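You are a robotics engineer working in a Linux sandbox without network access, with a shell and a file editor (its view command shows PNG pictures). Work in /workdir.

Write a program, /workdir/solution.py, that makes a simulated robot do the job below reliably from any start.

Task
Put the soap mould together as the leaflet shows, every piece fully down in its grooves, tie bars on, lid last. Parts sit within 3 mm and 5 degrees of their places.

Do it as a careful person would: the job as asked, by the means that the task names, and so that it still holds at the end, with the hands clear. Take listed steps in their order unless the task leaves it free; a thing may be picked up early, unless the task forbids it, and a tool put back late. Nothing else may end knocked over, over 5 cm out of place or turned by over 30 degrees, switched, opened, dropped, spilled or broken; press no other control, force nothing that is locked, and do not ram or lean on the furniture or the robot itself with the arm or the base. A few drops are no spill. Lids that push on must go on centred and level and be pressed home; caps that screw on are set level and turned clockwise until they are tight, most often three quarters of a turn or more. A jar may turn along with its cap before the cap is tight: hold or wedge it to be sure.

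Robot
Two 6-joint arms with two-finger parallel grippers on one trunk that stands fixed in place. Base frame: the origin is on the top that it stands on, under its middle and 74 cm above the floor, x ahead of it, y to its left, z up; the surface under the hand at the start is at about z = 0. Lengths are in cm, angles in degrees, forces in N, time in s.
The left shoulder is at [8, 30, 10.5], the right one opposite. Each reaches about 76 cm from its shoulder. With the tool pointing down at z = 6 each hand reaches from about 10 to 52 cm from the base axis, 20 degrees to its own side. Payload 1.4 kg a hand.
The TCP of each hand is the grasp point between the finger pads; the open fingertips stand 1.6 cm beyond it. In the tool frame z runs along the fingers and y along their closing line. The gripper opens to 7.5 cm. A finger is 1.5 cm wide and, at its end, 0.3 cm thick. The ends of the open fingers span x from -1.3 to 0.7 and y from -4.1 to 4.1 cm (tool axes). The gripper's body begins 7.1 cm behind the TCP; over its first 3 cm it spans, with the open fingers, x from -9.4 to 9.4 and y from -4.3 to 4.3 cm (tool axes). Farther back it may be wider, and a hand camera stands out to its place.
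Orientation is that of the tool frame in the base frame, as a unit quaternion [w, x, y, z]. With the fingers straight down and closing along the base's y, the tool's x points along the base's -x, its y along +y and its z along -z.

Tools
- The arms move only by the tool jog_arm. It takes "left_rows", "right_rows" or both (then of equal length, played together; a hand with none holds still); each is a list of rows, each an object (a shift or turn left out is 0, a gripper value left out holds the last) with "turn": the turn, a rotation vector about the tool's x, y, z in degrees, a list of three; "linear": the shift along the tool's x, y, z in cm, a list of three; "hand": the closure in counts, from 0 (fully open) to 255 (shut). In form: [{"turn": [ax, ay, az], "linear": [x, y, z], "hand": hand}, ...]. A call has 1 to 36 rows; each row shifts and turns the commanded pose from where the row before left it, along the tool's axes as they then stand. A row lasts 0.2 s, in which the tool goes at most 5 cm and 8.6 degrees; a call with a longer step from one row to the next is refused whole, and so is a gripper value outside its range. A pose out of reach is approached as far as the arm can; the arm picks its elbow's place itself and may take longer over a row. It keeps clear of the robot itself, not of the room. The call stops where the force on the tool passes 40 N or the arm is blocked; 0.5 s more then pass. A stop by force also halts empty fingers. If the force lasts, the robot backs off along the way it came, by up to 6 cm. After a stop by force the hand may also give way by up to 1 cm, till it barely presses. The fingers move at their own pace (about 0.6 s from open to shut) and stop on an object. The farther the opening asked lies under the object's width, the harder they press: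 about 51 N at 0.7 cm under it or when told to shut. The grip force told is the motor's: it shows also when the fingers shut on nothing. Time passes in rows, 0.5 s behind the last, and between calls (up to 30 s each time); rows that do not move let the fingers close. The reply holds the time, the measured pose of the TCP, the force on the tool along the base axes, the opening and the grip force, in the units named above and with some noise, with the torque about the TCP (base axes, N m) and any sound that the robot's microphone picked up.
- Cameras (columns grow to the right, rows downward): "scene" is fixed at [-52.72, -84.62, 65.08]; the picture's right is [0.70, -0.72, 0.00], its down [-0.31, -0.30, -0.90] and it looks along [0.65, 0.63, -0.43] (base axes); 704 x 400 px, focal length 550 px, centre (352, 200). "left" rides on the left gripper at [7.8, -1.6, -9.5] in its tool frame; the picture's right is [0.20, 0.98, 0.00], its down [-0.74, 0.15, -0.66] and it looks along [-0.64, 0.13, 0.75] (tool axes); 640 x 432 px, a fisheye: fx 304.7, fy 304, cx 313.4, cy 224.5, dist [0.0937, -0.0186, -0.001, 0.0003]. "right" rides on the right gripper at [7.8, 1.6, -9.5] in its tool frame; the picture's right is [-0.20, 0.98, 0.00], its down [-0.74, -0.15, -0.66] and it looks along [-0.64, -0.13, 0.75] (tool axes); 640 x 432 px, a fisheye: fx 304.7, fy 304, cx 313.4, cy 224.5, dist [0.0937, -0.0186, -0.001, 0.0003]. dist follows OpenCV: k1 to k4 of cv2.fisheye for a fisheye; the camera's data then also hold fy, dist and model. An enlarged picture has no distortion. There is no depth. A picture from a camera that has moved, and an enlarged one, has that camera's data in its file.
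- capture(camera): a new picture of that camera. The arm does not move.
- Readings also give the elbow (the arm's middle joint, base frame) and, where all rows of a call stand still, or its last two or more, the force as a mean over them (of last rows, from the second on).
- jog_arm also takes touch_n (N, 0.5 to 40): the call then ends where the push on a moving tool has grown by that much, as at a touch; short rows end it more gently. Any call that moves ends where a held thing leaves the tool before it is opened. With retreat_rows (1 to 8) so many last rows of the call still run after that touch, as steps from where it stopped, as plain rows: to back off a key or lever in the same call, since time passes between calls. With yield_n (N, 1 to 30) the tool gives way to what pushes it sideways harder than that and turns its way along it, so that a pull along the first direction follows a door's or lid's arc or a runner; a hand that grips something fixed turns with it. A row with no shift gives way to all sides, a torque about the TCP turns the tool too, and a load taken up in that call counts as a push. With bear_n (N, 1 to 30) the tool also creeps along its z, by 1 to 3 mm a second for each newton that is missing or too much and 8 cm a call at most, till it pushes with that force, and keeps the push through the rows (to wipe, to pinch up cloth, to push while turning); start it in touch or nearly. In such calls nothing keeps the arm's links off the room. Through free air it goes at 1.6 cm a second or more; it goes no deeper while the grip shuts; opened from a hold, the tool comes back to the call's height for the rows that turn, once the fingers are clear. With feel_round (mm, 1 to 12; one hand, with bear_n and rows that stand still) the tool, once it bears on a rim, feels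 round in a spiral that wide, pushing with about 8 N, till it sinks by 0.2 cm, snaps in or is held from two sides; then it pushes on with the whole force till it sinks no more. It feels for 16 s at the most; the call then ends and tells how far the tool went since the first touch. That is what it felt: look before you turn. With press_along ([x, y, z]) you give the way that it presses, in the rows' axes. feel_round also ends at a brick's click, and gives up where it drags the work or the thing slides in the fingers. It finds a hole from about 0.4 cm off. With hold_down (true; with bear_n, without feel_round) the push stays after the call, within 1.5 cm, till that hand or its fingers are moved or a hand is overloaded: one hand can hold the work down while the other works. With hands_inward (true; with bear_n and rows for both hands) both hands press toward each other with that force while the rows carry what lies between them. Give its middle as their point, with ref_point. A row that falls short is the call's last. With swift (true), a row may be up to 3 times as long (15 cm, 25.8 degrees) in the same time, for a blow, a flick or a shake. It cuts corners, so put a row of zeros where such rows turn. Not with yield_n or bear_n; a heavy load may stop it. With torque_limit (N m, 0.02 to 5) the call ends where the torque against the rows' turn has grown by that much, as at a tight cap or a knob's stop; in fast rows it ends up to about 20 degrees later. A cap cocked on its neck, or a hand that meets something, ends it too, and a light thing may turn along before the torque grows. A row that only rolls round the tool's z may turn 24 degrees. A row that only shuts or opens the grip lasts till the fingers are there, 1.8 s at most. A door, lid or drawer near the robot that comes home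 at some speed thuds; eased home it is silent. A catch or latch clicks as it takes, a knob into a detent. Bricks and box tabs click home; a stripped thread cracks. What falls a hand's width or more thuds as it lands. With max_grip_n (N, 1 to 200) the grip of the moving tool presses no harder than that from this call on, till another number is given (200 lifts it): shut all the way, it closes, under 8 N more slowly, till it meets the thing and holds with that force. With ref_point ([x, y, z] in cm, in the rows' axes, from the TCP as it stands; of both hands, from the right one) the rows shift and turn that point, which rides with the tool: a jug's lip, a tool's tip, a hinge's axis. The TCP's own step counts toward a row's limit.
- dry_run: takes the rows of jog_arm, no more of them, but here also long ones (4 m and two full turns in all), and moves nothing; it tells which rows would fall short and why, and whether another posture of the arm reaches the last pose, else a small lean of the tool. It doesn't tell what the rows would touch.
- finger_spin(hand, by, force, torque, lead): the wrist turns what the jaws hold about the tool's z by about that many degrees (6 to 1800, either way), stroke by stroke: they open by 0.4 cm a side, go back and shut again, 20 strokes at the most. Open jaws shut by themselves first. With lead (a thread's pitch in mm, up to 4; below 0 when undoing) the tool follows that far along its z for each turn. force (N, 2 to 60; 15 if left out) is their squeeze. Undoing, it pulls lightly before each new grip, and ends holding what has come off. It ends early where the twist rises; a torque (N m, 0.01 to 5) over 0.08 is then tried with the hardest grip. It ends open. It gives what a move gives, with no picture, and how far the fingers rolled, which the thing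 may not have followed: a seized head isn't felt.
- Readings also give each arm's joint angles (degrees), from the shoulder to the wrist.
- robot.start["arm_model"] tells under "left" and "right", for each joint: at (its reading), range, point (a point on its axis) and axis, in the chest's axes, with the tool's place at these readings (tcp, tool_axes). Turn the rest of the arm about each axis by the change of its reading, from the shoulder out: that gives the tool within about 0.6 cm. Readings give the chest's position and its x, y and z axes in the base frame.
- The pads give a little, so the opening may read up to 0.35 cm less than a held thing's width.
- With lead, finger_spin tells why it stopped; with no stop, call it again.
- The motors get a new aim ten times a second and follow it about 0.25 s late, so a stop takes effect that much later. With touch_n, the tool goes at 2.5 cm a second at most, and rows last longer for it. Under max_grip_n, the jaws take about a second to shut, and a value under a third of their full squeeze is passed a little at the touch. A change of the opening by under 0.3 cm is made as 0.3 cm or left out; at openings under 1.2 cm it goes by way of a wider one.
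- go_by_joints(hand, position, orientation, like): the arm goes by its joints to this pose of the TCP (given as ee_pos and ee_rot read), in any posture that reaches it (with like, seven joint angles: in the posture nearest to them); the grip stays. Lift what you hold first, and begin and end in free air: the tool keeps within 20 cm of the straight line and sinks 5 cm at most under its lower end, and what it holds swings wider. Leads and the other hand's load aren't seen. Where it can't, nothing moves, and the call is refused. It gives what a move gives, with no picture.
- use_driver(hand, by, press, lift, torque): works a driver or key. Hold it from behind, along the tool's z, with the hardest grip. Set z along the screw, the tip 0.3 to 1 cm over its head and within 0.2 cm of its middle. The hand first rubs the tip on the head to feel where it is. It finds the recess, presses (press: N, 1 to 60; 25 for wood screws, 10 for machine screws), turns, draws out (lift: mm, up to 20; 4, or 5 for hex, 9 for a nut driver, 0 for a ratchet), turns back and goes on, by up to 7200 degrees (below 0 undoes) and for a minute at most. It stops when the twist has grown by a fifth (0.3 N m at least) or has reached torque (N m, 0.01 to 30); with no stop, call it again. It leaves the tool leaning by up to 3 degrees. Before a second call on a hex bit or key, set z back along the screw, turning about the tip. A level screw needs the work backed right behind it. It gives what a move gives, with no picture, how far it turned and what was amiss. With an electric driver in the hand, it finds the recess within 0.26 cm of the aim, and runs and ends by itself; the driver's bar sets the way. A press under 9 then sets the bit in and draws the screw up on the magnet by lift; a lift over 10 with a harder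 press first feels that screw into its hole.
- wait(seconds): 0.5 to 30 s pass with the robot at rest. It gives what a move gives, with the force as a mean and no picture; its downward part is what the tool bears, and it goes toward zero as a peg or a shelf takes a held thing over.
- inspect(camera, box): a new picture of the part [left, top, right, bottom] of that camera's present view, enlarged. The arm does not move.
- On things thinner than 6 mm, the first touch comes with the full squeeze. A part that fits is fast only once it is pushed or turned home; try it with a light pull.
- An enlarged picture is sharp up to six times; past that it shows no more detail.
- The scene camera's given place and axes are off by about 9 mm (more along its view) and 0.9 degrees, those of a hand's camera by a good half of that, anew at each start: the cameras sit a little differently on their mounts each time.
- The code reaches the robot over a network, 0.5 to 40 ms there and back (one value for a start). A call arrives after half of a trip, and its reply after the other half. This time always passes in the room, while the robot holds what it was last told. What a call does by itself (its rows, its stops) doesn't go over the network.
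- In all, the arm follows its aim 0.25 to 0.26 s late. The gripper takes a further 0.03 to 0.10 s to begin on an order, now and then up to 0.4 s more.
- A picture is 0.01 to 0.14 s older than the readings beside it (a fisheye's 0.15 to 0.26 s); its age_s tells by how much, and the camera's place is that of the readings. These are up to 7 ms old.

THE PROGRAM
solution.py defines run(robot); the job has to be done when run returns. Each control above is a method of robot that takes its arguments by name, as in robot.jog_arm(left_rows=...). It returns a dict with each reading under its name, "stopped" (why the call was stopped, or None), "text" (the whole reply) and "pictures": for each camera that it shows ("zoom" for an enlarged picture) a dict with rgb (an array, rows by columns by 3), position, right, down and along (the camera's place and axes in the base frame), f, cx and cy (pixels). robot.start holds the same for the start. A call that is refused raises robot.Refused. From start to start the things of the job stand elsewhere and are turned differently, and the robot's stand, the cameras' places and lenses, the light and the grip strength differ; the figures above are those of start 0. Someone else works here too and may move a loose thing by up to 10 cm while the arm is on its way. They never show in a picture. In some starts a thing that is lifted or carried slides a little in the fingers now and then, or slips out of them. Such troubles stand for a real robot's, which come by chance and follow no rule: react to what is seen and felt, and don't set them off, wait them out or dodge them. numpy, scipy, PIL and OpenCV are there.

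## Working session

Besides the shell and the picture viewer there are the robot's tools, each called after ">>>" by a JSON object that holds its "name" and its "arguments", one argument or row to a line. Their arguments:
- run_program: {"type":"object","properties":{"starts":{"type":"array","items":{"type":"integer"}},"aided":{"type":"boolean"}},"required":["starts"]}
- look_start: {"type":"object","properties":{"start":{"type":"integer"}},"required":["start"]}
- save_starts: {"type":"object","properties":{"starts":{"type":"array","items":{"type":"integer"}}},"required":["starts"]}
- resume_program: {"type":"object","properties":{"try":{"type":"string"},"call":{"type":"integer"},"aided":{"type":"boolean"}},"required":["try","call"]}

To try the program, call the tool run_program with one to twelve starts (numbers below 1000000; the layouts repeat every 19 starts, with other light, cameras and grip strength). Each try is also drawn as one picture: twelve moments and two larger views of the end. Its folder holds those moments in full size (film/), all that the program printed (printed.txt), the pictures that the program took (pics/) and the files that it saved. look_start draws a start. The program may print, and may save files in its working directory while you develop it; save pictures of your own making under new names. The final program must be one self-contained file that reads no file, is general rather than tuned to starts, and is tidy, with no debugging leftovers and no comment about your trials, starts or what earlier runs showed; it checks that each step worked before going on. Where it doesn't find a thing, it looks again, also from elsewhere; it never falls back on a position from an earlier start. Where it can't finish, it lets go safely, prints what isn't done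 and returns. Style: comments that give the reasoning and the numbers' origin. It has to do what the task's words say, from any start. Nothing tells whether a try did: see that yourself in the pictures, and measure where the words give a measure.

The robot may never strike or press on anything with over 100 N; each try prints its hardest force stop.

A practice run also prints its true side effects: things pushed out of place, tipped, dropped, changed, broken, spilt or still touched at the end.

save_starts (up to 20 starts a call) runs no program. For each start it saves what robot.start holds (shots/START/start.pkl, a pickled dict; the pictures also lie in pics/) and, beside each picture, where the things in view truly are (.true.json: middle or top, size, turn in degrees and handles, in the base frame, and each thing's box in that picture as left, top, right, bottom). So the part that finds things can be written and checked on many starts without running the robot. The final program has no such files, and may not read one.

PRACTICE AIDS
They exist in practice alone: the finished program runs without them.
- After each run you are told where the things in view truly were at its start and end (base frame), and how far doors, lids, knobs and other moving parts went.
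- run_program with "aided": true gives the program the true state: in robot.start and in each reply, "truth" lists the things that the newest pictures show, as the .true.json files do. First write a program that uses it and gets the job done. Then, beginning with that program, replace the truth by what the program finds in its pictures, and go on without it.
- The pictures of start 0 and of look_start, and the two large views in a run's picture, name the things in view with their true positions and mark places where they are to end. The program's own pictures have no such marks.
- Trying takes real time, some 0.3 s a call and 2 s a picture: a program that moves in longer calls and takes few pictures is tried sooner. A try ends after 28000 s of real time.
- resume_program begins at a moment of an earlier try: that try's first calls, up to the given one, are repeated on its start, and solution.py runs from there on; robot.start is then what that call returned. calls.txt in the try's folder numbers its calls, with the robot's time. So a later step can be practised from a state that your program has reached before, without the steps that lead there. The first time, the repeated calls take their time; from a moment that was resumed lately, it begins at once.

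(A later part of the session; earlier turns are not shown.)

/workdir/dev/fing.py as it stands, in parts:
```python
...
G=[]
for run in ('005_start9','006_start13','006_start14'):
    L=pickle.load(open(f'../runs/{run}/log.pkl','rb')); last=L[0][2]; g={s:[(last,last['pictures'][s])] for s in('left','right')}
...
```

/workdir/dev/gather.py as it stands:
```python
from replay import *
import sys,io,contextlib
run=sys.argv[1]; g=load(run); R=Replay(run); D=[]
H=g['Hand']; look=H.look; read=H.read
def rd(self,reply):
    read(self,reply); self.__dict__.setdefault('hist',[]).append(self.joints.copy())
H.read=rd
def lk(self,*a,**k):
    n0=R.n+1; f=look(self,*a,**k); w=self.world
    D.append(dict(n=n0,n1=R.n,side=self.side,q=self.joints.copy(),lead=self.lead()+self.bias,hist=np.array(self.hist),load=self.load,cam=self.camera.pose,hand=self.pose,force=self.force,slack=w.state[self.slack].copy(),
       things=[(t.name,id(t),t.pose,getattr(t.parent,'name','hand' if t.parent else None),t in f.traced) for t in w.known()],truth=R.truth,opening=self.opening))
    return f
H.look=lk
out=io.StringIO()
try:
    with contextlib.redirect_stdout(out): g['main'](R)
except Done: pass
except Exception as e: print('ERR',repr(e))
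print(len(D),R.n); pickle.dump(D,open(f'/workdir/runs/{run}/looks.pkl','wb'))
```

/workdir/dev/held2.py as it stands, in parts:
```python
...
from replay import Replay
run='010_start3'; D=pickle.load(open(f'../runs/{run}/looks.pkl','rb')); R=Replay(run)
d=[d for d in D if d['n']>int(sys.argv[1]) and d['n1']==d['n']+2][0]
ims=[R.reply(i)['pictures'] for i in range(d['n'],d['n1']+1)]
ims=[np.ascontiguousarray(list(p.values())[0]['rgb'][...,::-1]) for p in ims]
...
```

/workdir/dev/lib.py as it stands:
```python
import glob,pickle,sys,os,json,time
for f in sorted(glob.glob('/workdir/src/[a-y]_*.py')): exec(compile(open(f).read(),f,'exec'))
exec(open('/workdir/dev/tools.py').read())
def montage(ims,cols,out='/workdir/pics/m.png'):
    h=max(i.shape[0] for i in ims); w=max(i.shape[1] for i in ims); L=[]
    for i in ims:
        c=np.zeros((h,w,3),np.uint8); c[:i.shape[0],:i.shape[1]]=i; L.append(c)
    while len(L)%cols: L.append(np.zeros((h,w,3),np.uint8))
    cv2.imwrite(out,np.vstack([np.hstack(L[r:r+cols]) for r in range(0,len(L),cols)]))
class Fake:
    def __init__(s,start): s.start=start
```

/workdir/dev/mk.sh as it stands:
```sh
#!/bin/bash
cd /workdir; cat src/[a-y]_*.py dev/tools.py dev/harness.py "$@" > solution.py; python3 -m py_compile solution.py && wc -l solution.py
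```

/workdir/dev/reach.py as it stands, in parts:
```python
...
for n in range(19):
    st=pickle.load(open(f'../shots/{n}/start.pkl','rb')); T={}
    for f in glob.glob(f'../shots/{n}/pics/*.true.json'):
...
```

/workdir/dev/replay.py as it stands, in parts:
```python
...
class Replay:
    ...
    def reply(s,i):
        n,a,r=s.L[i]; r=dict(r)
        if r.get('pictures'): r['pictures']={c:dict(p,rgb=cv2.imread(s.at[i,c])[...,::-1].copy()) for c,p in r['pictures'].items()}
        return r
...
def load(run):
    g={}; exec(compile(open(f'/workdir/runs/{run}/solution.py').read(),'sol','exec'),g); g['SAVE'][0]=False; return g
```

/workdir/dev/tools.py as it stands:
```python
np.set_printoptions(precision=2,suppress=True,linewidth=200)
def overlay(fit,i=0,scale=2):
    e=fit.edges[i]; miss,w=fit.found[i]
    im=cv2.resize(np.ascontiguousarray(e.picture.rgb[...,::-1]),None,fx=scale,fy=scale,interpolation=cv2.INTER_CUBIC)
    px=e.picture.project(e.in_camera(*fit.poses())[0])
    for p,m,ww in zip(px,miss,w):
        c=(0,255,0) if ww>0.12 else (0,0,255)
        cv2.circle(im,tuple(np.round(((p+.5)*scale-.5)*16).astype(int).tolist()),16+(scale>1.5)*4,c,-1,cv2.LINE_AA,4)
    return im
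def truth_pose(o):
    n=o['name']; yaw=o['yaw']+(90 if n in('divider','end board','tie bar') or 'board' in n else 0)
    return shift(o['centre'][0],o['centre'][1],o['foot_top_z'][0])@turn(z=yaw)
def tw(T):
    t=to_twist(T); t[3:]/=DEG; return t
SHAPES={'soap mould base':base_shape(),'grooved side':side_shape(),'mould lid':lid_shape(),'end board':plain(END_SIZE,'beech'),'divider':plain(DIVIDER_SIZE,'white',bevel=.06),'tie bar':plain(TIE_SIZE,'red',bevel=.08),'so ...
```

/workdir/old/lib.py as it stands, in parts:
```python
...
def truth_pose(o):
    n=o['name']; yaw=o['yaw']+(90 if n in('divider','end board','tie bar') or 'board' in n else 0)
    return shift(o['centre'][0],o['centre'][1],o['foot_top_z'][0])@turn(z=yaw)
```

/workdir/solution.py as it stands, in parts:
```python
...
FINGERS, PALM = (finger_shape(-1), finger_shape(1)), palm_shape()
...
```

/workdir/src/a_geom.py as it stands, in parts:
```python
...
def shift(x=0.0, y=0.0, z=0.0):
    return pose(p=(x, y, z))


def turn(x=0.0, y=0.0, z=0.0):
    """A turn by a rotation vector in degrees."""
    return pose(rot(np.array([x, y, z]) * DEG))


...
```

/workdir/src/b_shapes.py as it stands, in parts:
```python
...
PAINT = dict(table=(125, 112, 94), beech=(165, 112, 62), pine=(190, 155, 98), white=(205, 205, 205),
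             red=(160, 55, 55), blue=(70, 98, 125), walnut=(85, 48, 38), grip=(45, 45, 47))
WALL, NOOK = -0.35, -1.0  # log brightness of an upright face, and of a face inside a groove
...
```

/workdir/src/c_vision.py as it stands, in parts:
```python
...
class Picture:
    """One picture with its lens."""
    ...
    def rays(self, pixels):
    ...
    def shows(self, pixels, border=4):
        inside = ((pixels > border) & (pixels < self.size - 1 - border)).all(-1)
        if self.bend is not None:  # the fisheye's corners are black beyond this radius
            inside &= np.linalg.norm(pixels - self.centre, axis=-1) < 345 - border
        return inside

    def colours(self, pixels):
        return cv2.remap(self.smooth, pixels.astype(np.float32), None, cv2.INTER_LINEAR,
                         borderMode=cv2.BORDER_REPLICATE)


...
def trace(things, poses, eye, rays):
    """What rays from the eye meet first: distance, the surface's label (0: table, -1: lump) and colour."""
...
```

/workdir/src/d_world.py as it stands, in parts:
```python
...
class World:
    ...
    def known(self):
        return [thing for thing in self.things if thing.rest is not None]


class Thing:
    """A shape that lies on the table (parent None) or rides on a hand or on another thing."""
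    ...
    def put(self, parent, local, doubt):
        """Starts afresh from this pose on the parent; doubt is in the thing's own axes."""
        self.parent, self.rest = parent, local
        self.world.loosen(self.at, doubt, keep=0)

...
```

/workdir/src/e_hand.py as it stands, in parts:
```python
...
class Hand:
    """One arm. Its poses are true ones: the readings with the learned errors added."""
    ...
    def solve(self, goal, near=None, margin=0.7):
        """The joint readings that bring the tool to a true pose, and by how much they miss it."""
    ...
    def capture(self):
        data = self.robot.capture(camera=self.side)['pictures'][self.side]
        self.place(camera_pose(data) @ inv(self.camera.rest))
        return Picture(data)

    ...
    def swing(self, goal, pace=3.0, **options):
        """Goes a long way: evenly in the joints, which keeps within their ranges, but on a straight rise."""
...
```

View /workdir/pics/m.png

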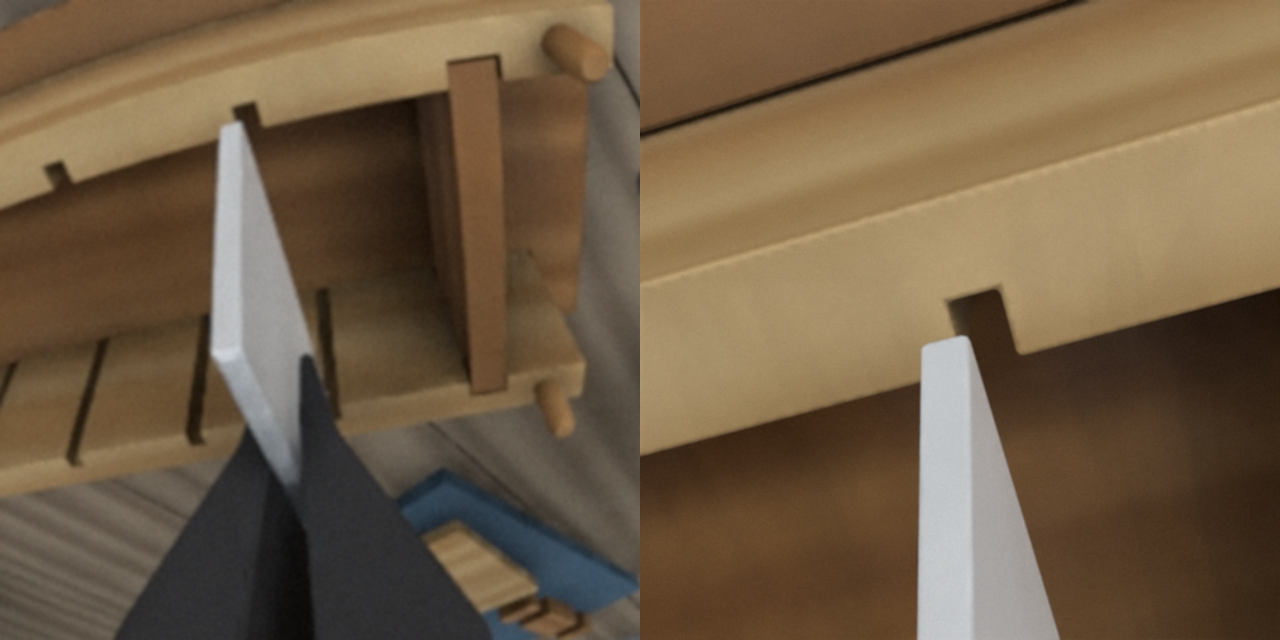

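```bash
cd /workdir/dev; cat > col.py <<'E'
from lib import *
rows={}
for n in range(19):
    st=pickle.load(open(f'../shots/{n}/start.pkl','rb'))
    for s in('left','right'):
        tr=json.load(open(f'../shots/{n}/pics/000_{s}.true.json'))['things']
        w=World(); h=Hand(w,Fake(st),s)
        for o in tr:
            if o['name'] in SHAPES: Thing(w,o['name'],SHAPES[o['name']]).put(None,truth_pose(o),np.zeros(6))
        pic=Picture(st['pictures'][s]); px=np.mgrid[0:640:4,0:432:4].T.reshape(-1,2).astype(float); px=px[pic.shows(px)]
        cam=h.camera.pose; rays=pic.rays(px)@cam[:3,:3].T; th=w.known()
        far,label,tone=trace(th,[t.pose for t in th],cam[:3,3],rays); P=cam[:3,3]+rays*far[:,None]
        c=np.log(pic.colours(px[None])[0]+4); F=np.c_[c.mean(1),c[:,0]-c[:,1],c[:,1]-c[:,2]]
        out={}
        for k,v in PAINT.items():
            m=(np.abs(tone-np.log(v)).max(1)<1e-6)&((P[:,0]<52)&(np.abs(P[:,1]-8)<50)|(k=='grip'))
            if m.sum()>60: out[k]=np.median(F[m],0)
        if 'table' in out:
            for k,v in out.items(): rows.setdefault(k,[]).append(v-(out['table'] if k!='table' else 0))
        rows.setdefault('grip abs',[]).append(out['grip'])
for k,v in rows.items(): print(k,len(v),'med',np.median(v,0),'p10',np.percentile(v,10,0),'p90',np.percentile(v,90,0),'min',np.min(v,0),'max',np.max(v,0))
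E
python3 col.py; python3 - <<'E'
import pickle,numpy as np
st=pickle.load(open('/workdir/shots/0/start.pkl','rb')); print(st['arm_model']['left']['range'])
import json
for n in range(19):
    T={}
    for c in ('scene','left','right'):
        for o in json.load(open(f'/workdir/shots/{n}/pics/000_{c}.true.json'))['things']: T[(o['name'],*o['centre'])]=o
    f=lambda nm:' '.join('(%.0f,%.0f,%.1f|%.0f,%d)'%(*o['centre'],o['yaw'],o['tilt']) for o in T.values() if o['name']==nm)
    print(n,'B',f('soap mould base'),'L',f('mould lid'),'T',f('tie bar'),'R',f('soap mould dividers board'),'S',f('soap mould sides board'),'F',f('leaflet'))
E
```

```text
table 38 med [4.61 0.07 0.13] p10 [4.53 0.04 0.1 ] p90 [4.86 0.11 0.17] min [ 4.41 -0.01  0.07] max [4.95 0.11 0.19]
beech 37 med [-0.26  0.17  0.19] p10 [-0.71  0.14  0.15] p90 [-0.01  0.19  0.24] min [-0.96  0.01  0.02] max [0.01 0.24 0.29]
pine 19 med [0.09 0.08 0.19] p10 [0.03 0.06 0.17] p90 [0.17 0.09 0.2 ] min [-0.04  0.06  0.16] max [0.21 0.1  0.21]
blue 38 med [-0.16 -0.34 -0.3 ] p10 [-0.55 -0.38 -0.34] p90 [ 0.07 -0.29 -0.26] min [-0.67 -0.4  -0.35] max [0.27 0.01 0.01]
walnut 18 med [-0.55  0.18  0.1 ] p10 [-0.73  0.14  0.02] p90 [-0.37  0.24  0.15] min [-0.85  0.11  0.01] max [0.07 0.25 0.18]
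grip 38 med [-0.63 -0.08 -0.13] p10 [-0.72 -0.1  -0.14] p90 [-0.5  -0.05 -0.11] min [-0.86 -0.1  -0.15] max [-0.29 -0.02 -0.09]
grip abs 38 med [ 4.06 -0.02  0.01] p10 [ 3.9  -0.05 -0.02] p90 [4.21 0.03 0.04] min [ 3.74 -0.07 -0.04] max [4.31 0.05 0.05]
white 19 med [ 0.32 -0.08 -0.12] p10 [-0.32 -0.11 -0.15] p90 [0.51 0.15 0.16] min [-0.79 -0.12 -0.17] max [0.71 0.16 0.22]
red 12 med [-0.08  0.55 -0.14] p10 [-0.46  0.22 -0.18] p90 [ 0.09  0.75 -0.09] min [-0.58 -0.   -0.31] max [ 0.19  0.82 -0.07]
[[-148.0, 173.0], [-88.0, 118.0], [0.0, 0.0], [2.0, 175.0], [-88.0, 88.0], [2.0, 178.0], [-118.0, 118.0]]
0 B (33,6,1.3|141,0) L (35,36,3.4|1,0) T (19,-37,2.2|-121,0) (26,-30,2.2|-95,0) R (36,-26,1.5|-90,0) S (35,42,1.5|-89,0) F (64,7,13.3|-90,0)
1 B (29,5,1.3|22,0) L (43,38,3.4|5,0) T (33,-36,2.2|-153,0) (52,-36,2.2|-39,0) R (36,-28,1.5|-87,0) S (42,43,1.5|-85,0) F (64,7,13.3|-90,0)
2 B (32,3,1.3|157,0) L (35,30,3.4|3,0) T (22,-42,2.2|-13,0) (56,-32,1.1|91,90) R (36,-32,1.5|-90,0) S (35,36,1.5|-87,0) F (64,2,13.3|-90,0)
3 B (26,7,1.3|-31,0) L (40,38,3.4|-1,0) T (26,-38,2.0|41,13) (42,-36,2.2|-120,0) R (36,-26,1.5|-89,0) S (41,44,1.5|-82,0) F (64,7,13.3|-90,0)
4 B (30,7,1.3|-172,0) L (39,34,3.4|-7,0) T (25,-36,2.2|103,0) (21,-42,2.2|95,0) R (36,-32,1.5|-90,0) S (40,40,1.5|-97,0) F (64,2,13.3|-90,0)
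5 B (21,-3,1.3|-64,0) L (34,28,3.4|-8,0) T (30,-51,0.8|-90,180) (43,-46,2.2|-4,0) R (36,-36,1.5|-90,0) S (35,34,1.5|-98,0) F (64,-3,13.3|-90,0)
6 B (31,1,1.3|-4,0) L (36,34,3.4|-34,0) T (33,-36,2.2|-20,0) (50,-40,0.8|-85,0) R (37,-27,1.5|-90,0) S (39,45,1.5|-96,0) F (64,7,13.3|-90,0)
7 B (26,8,1.3|85,0) L (35,38,3.4|-1,0) T (21,-37,2.2|82,0) (37,-35,2.2|125,0) R (36,-26,1.5|-90,0) S (35,44,1.5|-91,0) F (64,7,13.3|-90,0)
8 B (27,0,1.3|-174,0) L (35,28,3.2|146,7) T (40,-37,2.2|-88,0) (20,-34,2.2|120,0) R (36,-26,1.5|-90,0) S (37,42,1.5|-91,0) F (64,7,13.3|-90,0)
9 B (26,1,1.3|14,0) L (36,25,3.4|178,0) T (29,-47,2.2|-80,0) (53,-48,2.2|89,0) R (36,-36,1.5|-90,0) S (37,33,1.5|-92,0) F (64,-3,13.3|-89,0)
10 B (29,-1,1.3|-173,0) L (37,28,3.4|-128,0) T (15,-37,0.8|-178,180) (40,-42,2.2|-158,0) R (36,-32,1.5|-90,0) S (40,40,1.5|-96,0) F (64,2,13.3|-90,0)
11 B (32,2,1.3|163,0) L (38,27,3.0|178,11) T (44,-31,2.2|-78,0) (37,-37,2.2|-88,0) R (36,-26,1.5|-90,0) S (34,42,1.5|-85,0) F (64,7,13.3|-90,0)
12 B (29,7,1.3|-27,0) L (37,38,3.4|5,0) T (20,-31,2.2|-176,0) (51,-32,2.2|-75,0) R (35,-24,1.5|-95,0) S (36,44,1.5|-85,0) F (64,7,13.3|-90,0)
13 B (29,5,1.3|177,0) L (36,26,3.2|-156,7) T (34,-38,2.2|102,0) (50,-31,2.2|94,0) R (38,-27,1.5|-91,0) S (35,41,1.5|-94,0) F (64,7,13.3|-90,0)
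14 B (27,7,1.3|15,0) L (35,37,3.4|-2,0) T (23,-37,2.2|121,0) (51,-37,2.2|153,0) R (36,-26,1.5|-90,0) S (35,43,1.5|-92,0) F (64,7,13.3|-90,0)
15 B (31,12,1.3|-82,0) L (36,43,3.4|2,0) T (20,-31,2.2|37,0) (53,-30,2.2|41,0) R (37,-22,1.5|-89,0) S (36,49,1.5|-88,0) F (64,12,13.3|-90,0)
16 B (27,7,1.3|-7,0) L (36,29,3.4|10,0) T (24,-42,2.2|110,0) (50,-45,2.2|5,0) R (38,-38,1.5|-92,0) S (35,35,1.5|-80,0) F (64,-3,13.3|-90,0)
17 B (27,11,1.3|170,0) L (35,42,3.4|4,0) T (19,-32,2.2|-36,0) (47,-31,2.2|-135,0) R (34,-24,1.5|-93,0) S (35,48,1.5|-86,0) F (60,12,13.3|-90,0)
18 B (29,-1,1.3|-143,0) L (40,28,3.4|7,0) T (48,-46,2.2|149,0) R (36,-36,1.5|-90,0) S (39,34,1.5|-83,0) F (64,-3,13.3|-90,0)
```

```bash
cd /workdir/dev; ls ../runs/*/looks.pkl; for r in 006_start13 007_start5 008_start1 008_start14; do [ -f ../runs/$r/looks.pkl ] || python3 gather.py $r; done; cat > col2.py <<'E'
from lib import *
from replay import Replay
for run in ('006_start13','007_start5','008_start1','008_start14','010_start3'):
    D=pickle.load(open(f'../runs/{run}/looks.pkl','rb')); R=Replay(run)
    for side in('left','right'):
        acc={}
        for d in [d for d in D if d['side']==side][:3]:
            pic=Picture(list(R.reply(d['n'])['pictures'].values())[0]); w=World(); fi=0
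            for name,_,P,par,tr in d['things']:
                sh=SHAPES.get(name) or (PALM if 'palm' in name else FINGERS[fi%2]); fi+='finger' in name
                Thing(w,name,sh).put(None,P,np.zeros(6))
            px=np.mgrid[0:640:4,0:432:4].T.reshape(-1,2).astype(float); px=px[pic.shows(px)]
            cam=d['cam']; rays=pic.rays(px)@cam[:3,:3].T; th=w.known()
            far,label,tone=trace(th,[t.pose for t in th],cam[:3,3],rays); P=cam[:3,3]+rays*far[:,None]
            c=np.log(pic.colours(px[None])[0]+4); F=np.c_[c.mean(1),c[:,0]-c[:,1],c[:,1]-c[:,2]]
            for k,v in PAINT.items():
              for nm,sh in (('',0),('W',WALL)):
                m=(np.abs(tone-np.log(v)-sh).max(1)<1e-6)&((P[:,0]<52)&(np.abs(P[:,1]-8)<50)|(k=='grip'))
                acc.setdefault(k+nm,[]).append(F[m])
        acc={k:np.vstack(v) for k,v in acc.items()}; t=np.median(acc['table'],0)
        print(run[4:],side[0],'T',t,' '.join('%s %.2f %.2f %.2f |'%(k,*(np.median(v,0)-t)) for k,v in acc.items() if len(v)>60 and k in('beech','pine','pineW','blue','red','walnut','whiteW','grip')))
print({k:np.std(v,0).round(2) for k,v in acc.items() if len(v)>60})
E
python3 col2.py
```

```text
../runs/010_start3/looks.pkl
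ERR AttributeError("'Hand' object has no attribute 'lead'")
0 2
ERR AttributeError("'Hand' object has no attribute 'lead'")
0 2Traceback (most recent call last):
  File "/workdir/dev/gather.py", line 3, in <module>
    run=sys.argv[1]; g=load(run); R=Replay(run); D=[]
                       ~~~~^^^^^
  File "/workdir/dev/replay.py", line 26, in load
    g={}; exec(compile(open(f'/workdir/runs/{run}/solution.py').read(),'sol','exec'),g); g['SAVE'][0]=False; return g
                                                                                         ~^^^^^^^^
KeyError: 'SAVE'
Traceback (most recent call last):
  File "/workdir/dev/gather.py", line 3, in <module>
    run=sys.argv[1]; g=load(run); R=Replay(run); D=[]
                       ~~~~^^^^^
  File "/workdir/dev/replay.py", line 26, in load
    g={}; exec(compile(open(f'/workdir/runs/{run}/solution.py').read(),'sol','exec'),g); g['SAVE'][0]=False; return g
                                                                                         ~^^^^^^^^
KeyError: 'SAVE'
Traceback (most recent call last):
  File "/workdir/dev/col2.py", line 4, in <module>
    D=pickle.load(open(f'../runs/{run}/looks.pkl','rb')); R=Replay(run)
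                  ~~~~^^^^^^^^^^^^^^^^^^^^^^^^^^^^^^^^^
FileNotFoundError: [Errno 2] No such file or directory: '../runs/006_start13/looks.pkl'
```

```bash
cd /workdir; cat > dev/x4.py <<'E'
def aimed(lean): return turn(y=180-lean)
def outlook(hand,bearing,radius=24,height=20,lean=5):
    return shift(*hand.points[0,:2])@turn(z=bearing)@shift(radius,0,height)@aimed(lean)
def main(robot):
    w=World(); H={s:Hand(w,robot,s) for s in ('left','right')}
    for s,P in (('left',[(-50,24,20,0),(-20,24,20,0),(15,24,20,0)]),('right',[(45,24,20,0),(5,24,20,0),(-30,24,20,0),(-35,17,20,-8),(-12,34,19,5)])):
        h=H[s]
        for p in P:
            g=outlook(h,*p); m=h.solve(g)[1]
            if m>.1: print(p,m)
            h.swing(g); h.capture()
E
dev/mk.sh dev/x4.py
```

```text
880 solution.py
```

>>> {"name": "run_program", "arguments": {
  "starts": [21,24,27,29,30,34],
  "aided": true
}}

```text
start 21: the program ran to its end; ended at 17 s after 16 calls; force stops 0; side effects: none; picture: runs/011_start21/film.png
truly, at the start (base frame, cm): soap mould base middle [32.5, 2.8, 1.3], turned 157.0 degrees; grooved side middle [34.3, 46.0, 6.0], turned 3.0 degrees; grooved side middle [34.6, 40.6, 6.0], turned -177.0 degrees; mould lid middle [35.2, 30.3, 3.4], turned 3.0 degrees; end board middle [50.5, -26.5, 4.4], turned 0.0 degrees; end board middle [45.9, -26.5, 4.4], turned 0.0 degrees; divider middle [41.3, -26.5, 4.2], turned 0.0 degrees; divider middle [36.7, -26.5, 4.2], turned 0.0 degrees; divider middle [32.1, -26.5, 4.2], turned 0.0 degrees; divider middle [27.5, -26.5, 4.2], turned 0.0 degrees; divider middle [22.9, -26.5, 4.2], turned 0.0 degrees; tie bar middle [22.1, -41.6, 2.2], turned -13.0 degrees; tie bar middle [55.9, -32.4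, 1.1], turned 91.0 degrees; soap mould dividers board middle [36.5, -31.5, 1.5], turned -90.0 degrees; soap mould sides board middle [34.9, 36.1, 1.5], turned -87.0 degrees; leaflet middle [64.5, 2.0, 13.3], turned -90.0 degrees
truly, at the end (base frame, cm): soap mould base middle [32.5, 2.8, 1.3], turned 157.0 degrees; grooved side middle [34.3, 46.0, 6.0], turned 3.0 degrees; grooved side middle [34.6, 40.6, 6.0], turned -177.0 degrees; mould lid middle [35.2, 30.3, 3.4], turned 3.0 degrees; end board middle [50.5, -26.5, 4.4], turned 0.0 degrees; end board middle [45.9, -26.5, 4.4], turned 0.0 degrees; divider middle [41.3, -26.5, 4.2], turned 0.0 degrees; divider middle [36.7, -26.5, 4.2], turned 0.0 degrees; divider middle [32.1, -26.5, 4.2], turned 0.0 degrees; divider middle [27.5, -26.5, 4.2], turned 0.0 degrees; divider middle [22.9, -26.5, 4.2], turned 0.0 degrees; tie bar middle [22.1, -41.6, 2.2], turned -13.0 degrees; tie bar middle [55.9, -32.4, 1.1], turned 91.0 degrees; soap mould dividers board middle [36.5, -31.5, 1.5], turned -90.0 degrees; soap mould sides board middle [34.9, 36.1, 1.5], turned -87.0 degrees
(-50, 24, 20, 0) 1.5912943542318887
(-20, 24, 20, 0) 1.591294358658879
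(15, 24, 20, 0) 1.591294357479212
(45, 24, 20, 0) 1.5905128070235037
(5, 24, 20, 0) 1.5905128070235064
(-30, 24, 20, 0) 1.590512807023515
(-35, 17, 20, -8) 3.9299384302305636
(-12, 34, 19, 5) 0.7948573153533434

start 24: the program ran to its end; ended at 17 s after 16 calls; force stops 0; side effects: none; picture: runs/011_start24/film.png
truly, at the start (base frame, cm): soap mould base middle [21.0, -3.1, 1.3], turned -64.0 degrees; grooved side middle [36.4, 44.0, 6.0], turned -8.0 degrees; grooved side middle [35.6, 38.5, 6.0], turned 172.0 degrees; mould lid middle [34.1, 28.3, 3.4], turned -8.0 degrees; end board middle [50.5, -31.5, 4.4], turned 0.0 degrees; end board middle [45.9, -31.5, 4.4], turned 0.0 degrees; divider middle [41.3, -31.5, 4.2], turned 0.0 degrees; divider middle [36.7, -31.5, 4.2], turned 0.0 degrees; divider middle [32.1, -31.5, 4.2], turned 0.0 degrees; divider middle [27.5, -31.5, 4.2], turned 0.0 degrees; divider middle [22.9, -31.5, 4.2], turned 0.0 degrees; tie bar middle [29.6, -50.7, 0.8], turned -90.0 degrees; tie bar middle [43.0, -46.0, 2.2], turned -4.0 degrees; soap mould dividers board middle [36.5, -36.5, 1.5], turned -90.0 degrees; soap mould sides board middle [34.9, 34.1, 1.5], turned -98.0 degrees; leaflet middle [64.5, -3.0, 13.3], turned -90.0 degrees
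truly, at the end (base frame, cm): soap mould base middle [21.0, -3.1, 1.3], turned -64.0 degrees; grooved side middle [36.4, 44.0, 6.0], turned -8.0 degrees; grooved side middle [35.6, 38.5, 6.0], turned 172.0 degrees; mould lid middle [34.1, 28.3, 3.4], turned -8.0 degrees; end board middle [50.5, -31.5, 4.4], turned 0.0 degrees; end board middle [45.9, -31.5, 4.4], turned 0.0 degrees; divider middle [41.3, -31.5, 4.2], turned 0.0 degrees; divider middle [36.7, -31.5, 4.2], turned 0.0 degrees; divider middle [32.1, -31.5, 4.2], turned 0.0 degrees; divider middle [27.5, -31.5, 4.2], turned 0.0 degrees; divider middle [22.9, -31.5, 4.2], turned 0.0 degrees; tie bar middle [29.6, -50.7, 0.8], turned -90.0 degrees; tie bar middle [43.0, -46.0, 2.2], turned -4.0 degrees; soap mould dividers board middle [36.5, -36.5, 1.5], turned -90.0 degrees; soap mould sides board middle [34.9, 34.1, 1.5], turned -98.0 degrees; leaflet middle [64.5, -3.0, 13.3], turned -90.0 degrees
(-50, 24, 20, 0) 1.586849303420102
(-20, 24, 20, 0) 1.586849308052896
(15, 24, 20, 0) 1.5868493065354083
(45, 24, 20, 0) 1.5888270944796636
(5, 24, 20, 0) 1.5888270944796687
(-30, 24, 20, 0) 1.5888270944796634
(-35, 17, 20, -8) 3.9278802484051067
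(-12, 34, 19, 5) 0.7937777539687865

start 27: the program ran to its end; ended at 17 s after 16 calls; force stops 0; side effects: none; picture: runs/011_start27/film.png
truly, at the start (base frame, cm): soap mould base middle [26.7, 0.3, 1.3], turned -174.0 degrees; grooved side middle [37.0, 52.3, 6.0], turned -1.0 degrees; grooved side middle [36.9, 46.8, 6.0], turned 179.0 degrees; mould lid middle [34.6, 27.7, 3.2], turned 146.0 degrees; end board middle [50.5, -21.5, 4.4], turned 0.0 degrees; end board middle [45.9, -21.5, 4.4], turned 0.0 degrees; divider middle [41.3, -21.5, 4.2], turned 0.0 degrees; divider middle [36.7, -21.5, 4.2], turned 0.0 degrees; divider middle [32.1, -21.5, 4.2], turned 0.0 degrees; divider middle [27.5, -21.5, 4.2], turned 0.0 degrees; divider middle [22.9, -21.5, 4.2], turned 0.0 degrees; tie bar middle [40.1, -36.8, 2.2], turned -88.0 degrees; tie bar middle [20.4, -34.0, 2.2], turned 120.0 degrees; soap mould dividers board middle [36.5, -26.5, 1.5], turned -90.0 degrees; soap mould sides board middle [36.9, 42.3, 1.5], turned -91.0 degrees; leaflet middle [64.5, 7.0, 13.3], turned -90.0 degrees
truly, at the end (base frame, cm): soap mould base middle [26.7, 0.3, 1.3], turned -174.0 degrees; grooved side middle [37.0, 52.3, 6.0], turned -1.0 degrees; grooved side middle [36.9, 46.8, 6.0], turned 179.0 degrees; mould lid middle [34.6, 27.7, 3.2], turned 146.0 degrees; end board middle [50.5, -21.5, 4.4], turned 0.0 degrees; end board middle [45.9, -21.5, 4.4], turned 0.0 degrees; divider middle [41.3, -21.5, 4.2], turned 0.0 degrees; divider middle [36.7, -21.5, 4.2], turned 0.0 degrees; divider middle [32.1, -21.5, 4.2], turned 0.0 degrees; divider middle [27.5, -21.5, 4.2], turned 0.0 degrees; divider middle [22.9, -21.5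, 4.2], turned 0.0 degrees; tie bar middle [40.1, -36.8, 2.2], turned -88.0 degrees; tie bar middle [20.4, -34.0, 2.2], turned 120.0 degrees; soap mould dividers board middle [36.5, -26.5, 1.5], turned -90.0 degrees; soap mould sides board middle [36.9, 42.3, 1.5], turned -91.0 degrees
(-50, 24, 20, 0) 1.5977091812308581
(-20, 24, 20, 0) 1.5977091865141833
(15, 24, 20, 0) 1.5977091845467712
(45, 24, 20, 0) 1.5987964729909738
(5, 24, 20, 0) 1.5987964729909778
(-30, 24, 20, 0) 1.5987964729909738
(-35, 17, 20, -8) 3.9381380029902875
(-12, 34, 19, 5) 0.8032769676618323

start 29: the program ran to its end; ended at 17 s after 16 calls; force stops 0; side effects: none; picture: runs/011_start29/film.png
truly, at the start (base frame, cm): soap mould base middle [29.4, -0.7, 1.3], turned -173.0 degrees; grooved side middle [41.0, 49.8, 6.0], turned -6.0 degrees; grooved side middle [40.4, 44.3, 6.0], turned 174.0 degrees; mould lid middle [36.8, 27.8, 3.4], turned -128.0 degrees; end board middle [50.5, -26.5, 4.4], turned 0.0 degrees; end board middle [45.9, -26.5, 4.4], turned 0.0 degrees; divider middle [41.3, -26.5, 4.2], turned 0.0 degrees; divider middle [36.7, -26.5, 4.2], turned 0.0 degrees; divider middle [32.1, -26.5, 4.2], turned 0.0 degrees; divider middle [27.5, -26.5, 4.2], turned 0.0 degrees; divider middle [22.9, -26.5, 4.2], turned 0.0 degrees; tie bar middle [15.4, -36.9, 0.8], turned -178.0 degrees; tie bar middle [39.9, -41.8, 2.2], turned -158.0 degrees; soap mould dividers board middle [36.5, -31.5, 1.5], turned -90.0 degrees; soap mould sides board middle [39.9, 39.9, 1.5], turned -96.0 degrees; leaflet middle [64.5, 2.0, 13.3], turned -90.0 degrees
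truly, at the end (base frame, cm): soap mould base middle [29.4, -0.7, 1.3], turned -173.0 degrees; grooved side middle [41.0, 49.8, 6.0], turned -6.0 degrees; grooved side middle [40.4, 44.3, 6.0], turned 174.0 degrees; mould lid middle [36.8, 27.8, 3.4], turned -128.0 degrees; end board middle [50.5, -26.5, 4.4], turned 0.0 degrees; end board middle [45.9, -26.5, 4.4], turned 0.0 degrees; divider middle [41.3, -26.5, 4.2], turned 0.0 degrees; divider middle [36.7, -26.5, 4.2], turned 0.0 degrees; divider middle [32.1, -26.5, 4.2], turned 0.0 degrees; divider middle [27.5, -26.5, 4.2], turned 0.0 degrees; divider middle [22.9, -26.5, 4.2], turned 0.0 degrees; tie bar middle [15.4, -36.9, 0.8], turned -178.0 degrees; tie bar middle [39.9, -41.8, 2.2], turned -158.0 degrees; soap mould dividers board middle [36.5, -31.5, 1.5], turned -90.0 degrees; soap mould sides board middle [39.9, 39.9, 1.5], turned -96.0 degrees
(-50, 24, 20, 0) 1.569126823905812
(-20, 24, 20, 0) 1.5691268295620038
(15, 24, 20, 0) 1.5691268262577331
(45, 24, 20, 0) 1.5710756206517016
(5, 24, 20, 0) 1.5710756206517016
(-30, 24, 20, 0) 1.5710756206517003
(-35, 17, 20, -8) 3.9068033501366872
(-12, 34, 19, 5) 0.7805271009312129

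start 30: the program ran to its end; ended at 17 s after 16 calls; force stops 0; side effects: none; picture: runs/011_start30/film.png
truly, at the start (base frame, cm): soap mould base middle [31.8, 2.3, 1.3], turned 163.0 degrees; grooved side middle [33.7, 51.5, 6.0], turned 5.0 degrees; grooved side middle [34.2, 46.0, 6.0], turned -175.0 degrees; mould lid middle [38.1, 27.2, 3.0], turned 178.0 degrees; end board middle [50.5, -21.5, 4.4], turned 0.0 degrees; end board middle [45.9, -21.5, 4.4], turned 0.0 degrees; divider middle [41.3, -21.5, 4.2], turned 0.0 degrees; divider middle [36.7, -21.5, 4.2], turned 0.0 degrees; divider middle [32.1, -21.5, 4.2], turned 0.0 degrees; divider middle [27.5, -21.5, 4.2], turned 0.0 degrees; divider middle [22.9, -21.5, 4.2], turned 0.0 degrees; tie bar middle [43.7, -31.0, 2.2], turned -78.0 degrees; tie bar middle [37.3, -36.8, 2.2], turned -88.0 degrees; soap mould dividers board middle [36.5, -26.5, 1.5], turned -90.0 degrees; soap mould sides board middle [34.5, 41.5, 1.5], turned -85.0 degrees; leaflet middle [64.5, 7.0, 13.3], turned -90.0 degrees
truly, at the end (base frame, cm): soap mould base middle [31.8, 2.3, 1.3], turned 163.0 degrees; grooved side middle [33.7, 51.5, 6.0], turned 5.0 degrees; grooved side middle [34.2, 46.0, 6.0], turned -175.0 degrees; mould lid middle [38.1, 27.2, 3.0], turned 178.0 degrees; end board middle [50.5, -21.5, 4.4], turned 0.0 degrees; end board middle [45.9, -21.5, 4.4], turned 0.0 degrees; divider middle [41.3, -21.5, 4.2], turned 0.0 degrees; divider middle [36.7, -21.5, 4.2], turned 0.0 degrees; divider middle [32.1, -21.5, 4.2], turned 0.0 degrees; divider middle [27.5, -21.5, 4.2], turned 0.0 degrees; divider middle [22.9, -21.5, 4.2], turned 0.0 degrees; tie bar middle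 [43.7, -31.0, 2.2], turned -78.0 degrees; tie bar middle [37.3, -36.8, 2.2], turned -88.0 degrees; soap mould sides board middle [34.5, 41.5, 1.5], turned -85.0 degrees; soap mould dividers board middle [36.5, -26.5, 1.5], turned -90.0 degrees
(-50, 24, 20, 0) 1.5792913047144799
(-20, 24, 20, 0) 1.579291309243103
(15, 24, 20, 0) 1.5792913077147661
(45, 24, 20, 0) 1.5801646167561016
(5, 24, 20, 0) 1.5801646167560963
(-30, 24, 20, 0) 1.580164616756095
(-35, 17, 20, -8) 3.917984798835255
(-12, 34, 19, 5) 0.7868573888612147

start 34: the program ran to its end; ended at 17 s after 16 calls; force stops 0; side effects: none; picture: runs/011_start34/film.png
truly, at the start (base frame, cm): soap mould base middle [31.4, 11.6, 1.3], turned -82.0 degrees; grooved side middle [35.6, 58.8, 6.0], turned 2.0 degrees; grooved side middle [35.8, 53.3, 6.0], turned -178.0 degrees; mould lid middle [36.1, 43.0, 3.4], turned 2.0 degrees; end board middle [50.5, -17.3, 4.4], turned 1.0 degrees; end board middle [45.9, -17.3, 4.4], turned 1.0 degrees; divider middle [41.3, -17.4, 4.2], turned 1.0 degrees; divider middle [36.7, -17.5, 4.2], turned 1.0 degrees; divider middle [32.1, -17.5, 4.2], turned 1.0 degrees; divider middle [27.5, -17.6, 4.2], turned 1.0 degrees; divider middle [22.9, -17.7, 4.2], turned 1.0 degrees; tie bar middle [20.5, -31.3, 2.2], turned 37.0 degrees; tie bar middle [52.9, -30.0, 2.2], turned 41.0 degrees; soap mould dividers board middle [36.6, -22.5, 1.5], turned -89.0 degrees; soap mould sides board middle [35.9, 48.8, 1.5], turned -88.0 degrees; leaflet middle [64.5, 12.0, 13.3], turned -90.0 degrees
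truly, at the end (base frame, cm): soap mould base middle [31.4, 11.6, 1.3], turned -82.0 degrees; grooved side middle [35.6, 58.8, 6.0], turned 2.0 degrees; grooved side middle [35.8, 53.3, 6.0], turned -178.0 degrees; mould lid middle [36.1, 43.0, 3.4], turned 2.0 degrees; end board middle [50.5, -17.3, 4.4], turned 1.0 degrees; end board middle [45.9, -17.3, 4.4], turned 1.0 degrees; divider middle [41.3, -17.4, 4.2], turned 1.0 degrees; divider middle [36.7, -17.5, 4.2], turned 1.0 degrees; divider middle [32.1, -17.5, 4.2], turned 1.0 degrees; divider middle [27.5, -17.6, 4.2], turned 1.0 degrees; divider middle [22.9, -17.7, 4.2], turned 1.0 degrees; tie bar middle [20.5, -31.3, 2.2], turned 37.0 degrees; tie bar middle [52.9, -30.0, 2.2], turned 41.0 degrees; soap mould sides board middle [35.9, 48.8, 1.5], turned -88.0 degrees; soap mould dividers board middle [36.6, -22.5, 1.5], turned -89.0 degrees; leaflet middle [64.5, 12.0, 13.3], turned -90.0 degrees
(-50, 24, 20, 0) 1.579140368193734
(-20, 24, 20, 0) 1.5791403726880688
(15, 24, 20, 0) 1.5791403712048104
(45, 24, 20, 0) 1.5813790662102043
(5, 24, 20, 0) 1.581379066210204
(-30, 24, 20, 0) 1.5813790662102027
(-35, 17, 20, -8) 3.9172380009541516
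(-12, 34, 19, 5) 0.7898966650060012
```

```bash
cd /workdir; ls runs/011_start29/pics | grep png | tr '\n' ' '; python3 - <<'E'
import cv2,numpy as np,glob
ims=[]
for r,ks in(('011_start29',(3,4,9,10)),('011_start21',(4,7,10,8)),('011_start27',(4,5,7,9))):
    F=sorted(glob.glob(f'runs/{r}/pics/*.png'))
    ims.append(np.hstack([cv2.resize(cv2.imread(F[k]),None,fx=.62,fy=.62,interpolation=cv2.INTER_AREA) for k in ks]))
cv2.imwrite('pics/m.png',np.vstack(ims))
E
```

```text
000_left.png 000_right.png 000_scene.png 002_left.png 004_left.png 007_left.png 009_right.png 011_right.png 014_right.png 016_right.png 018_right.png 
```

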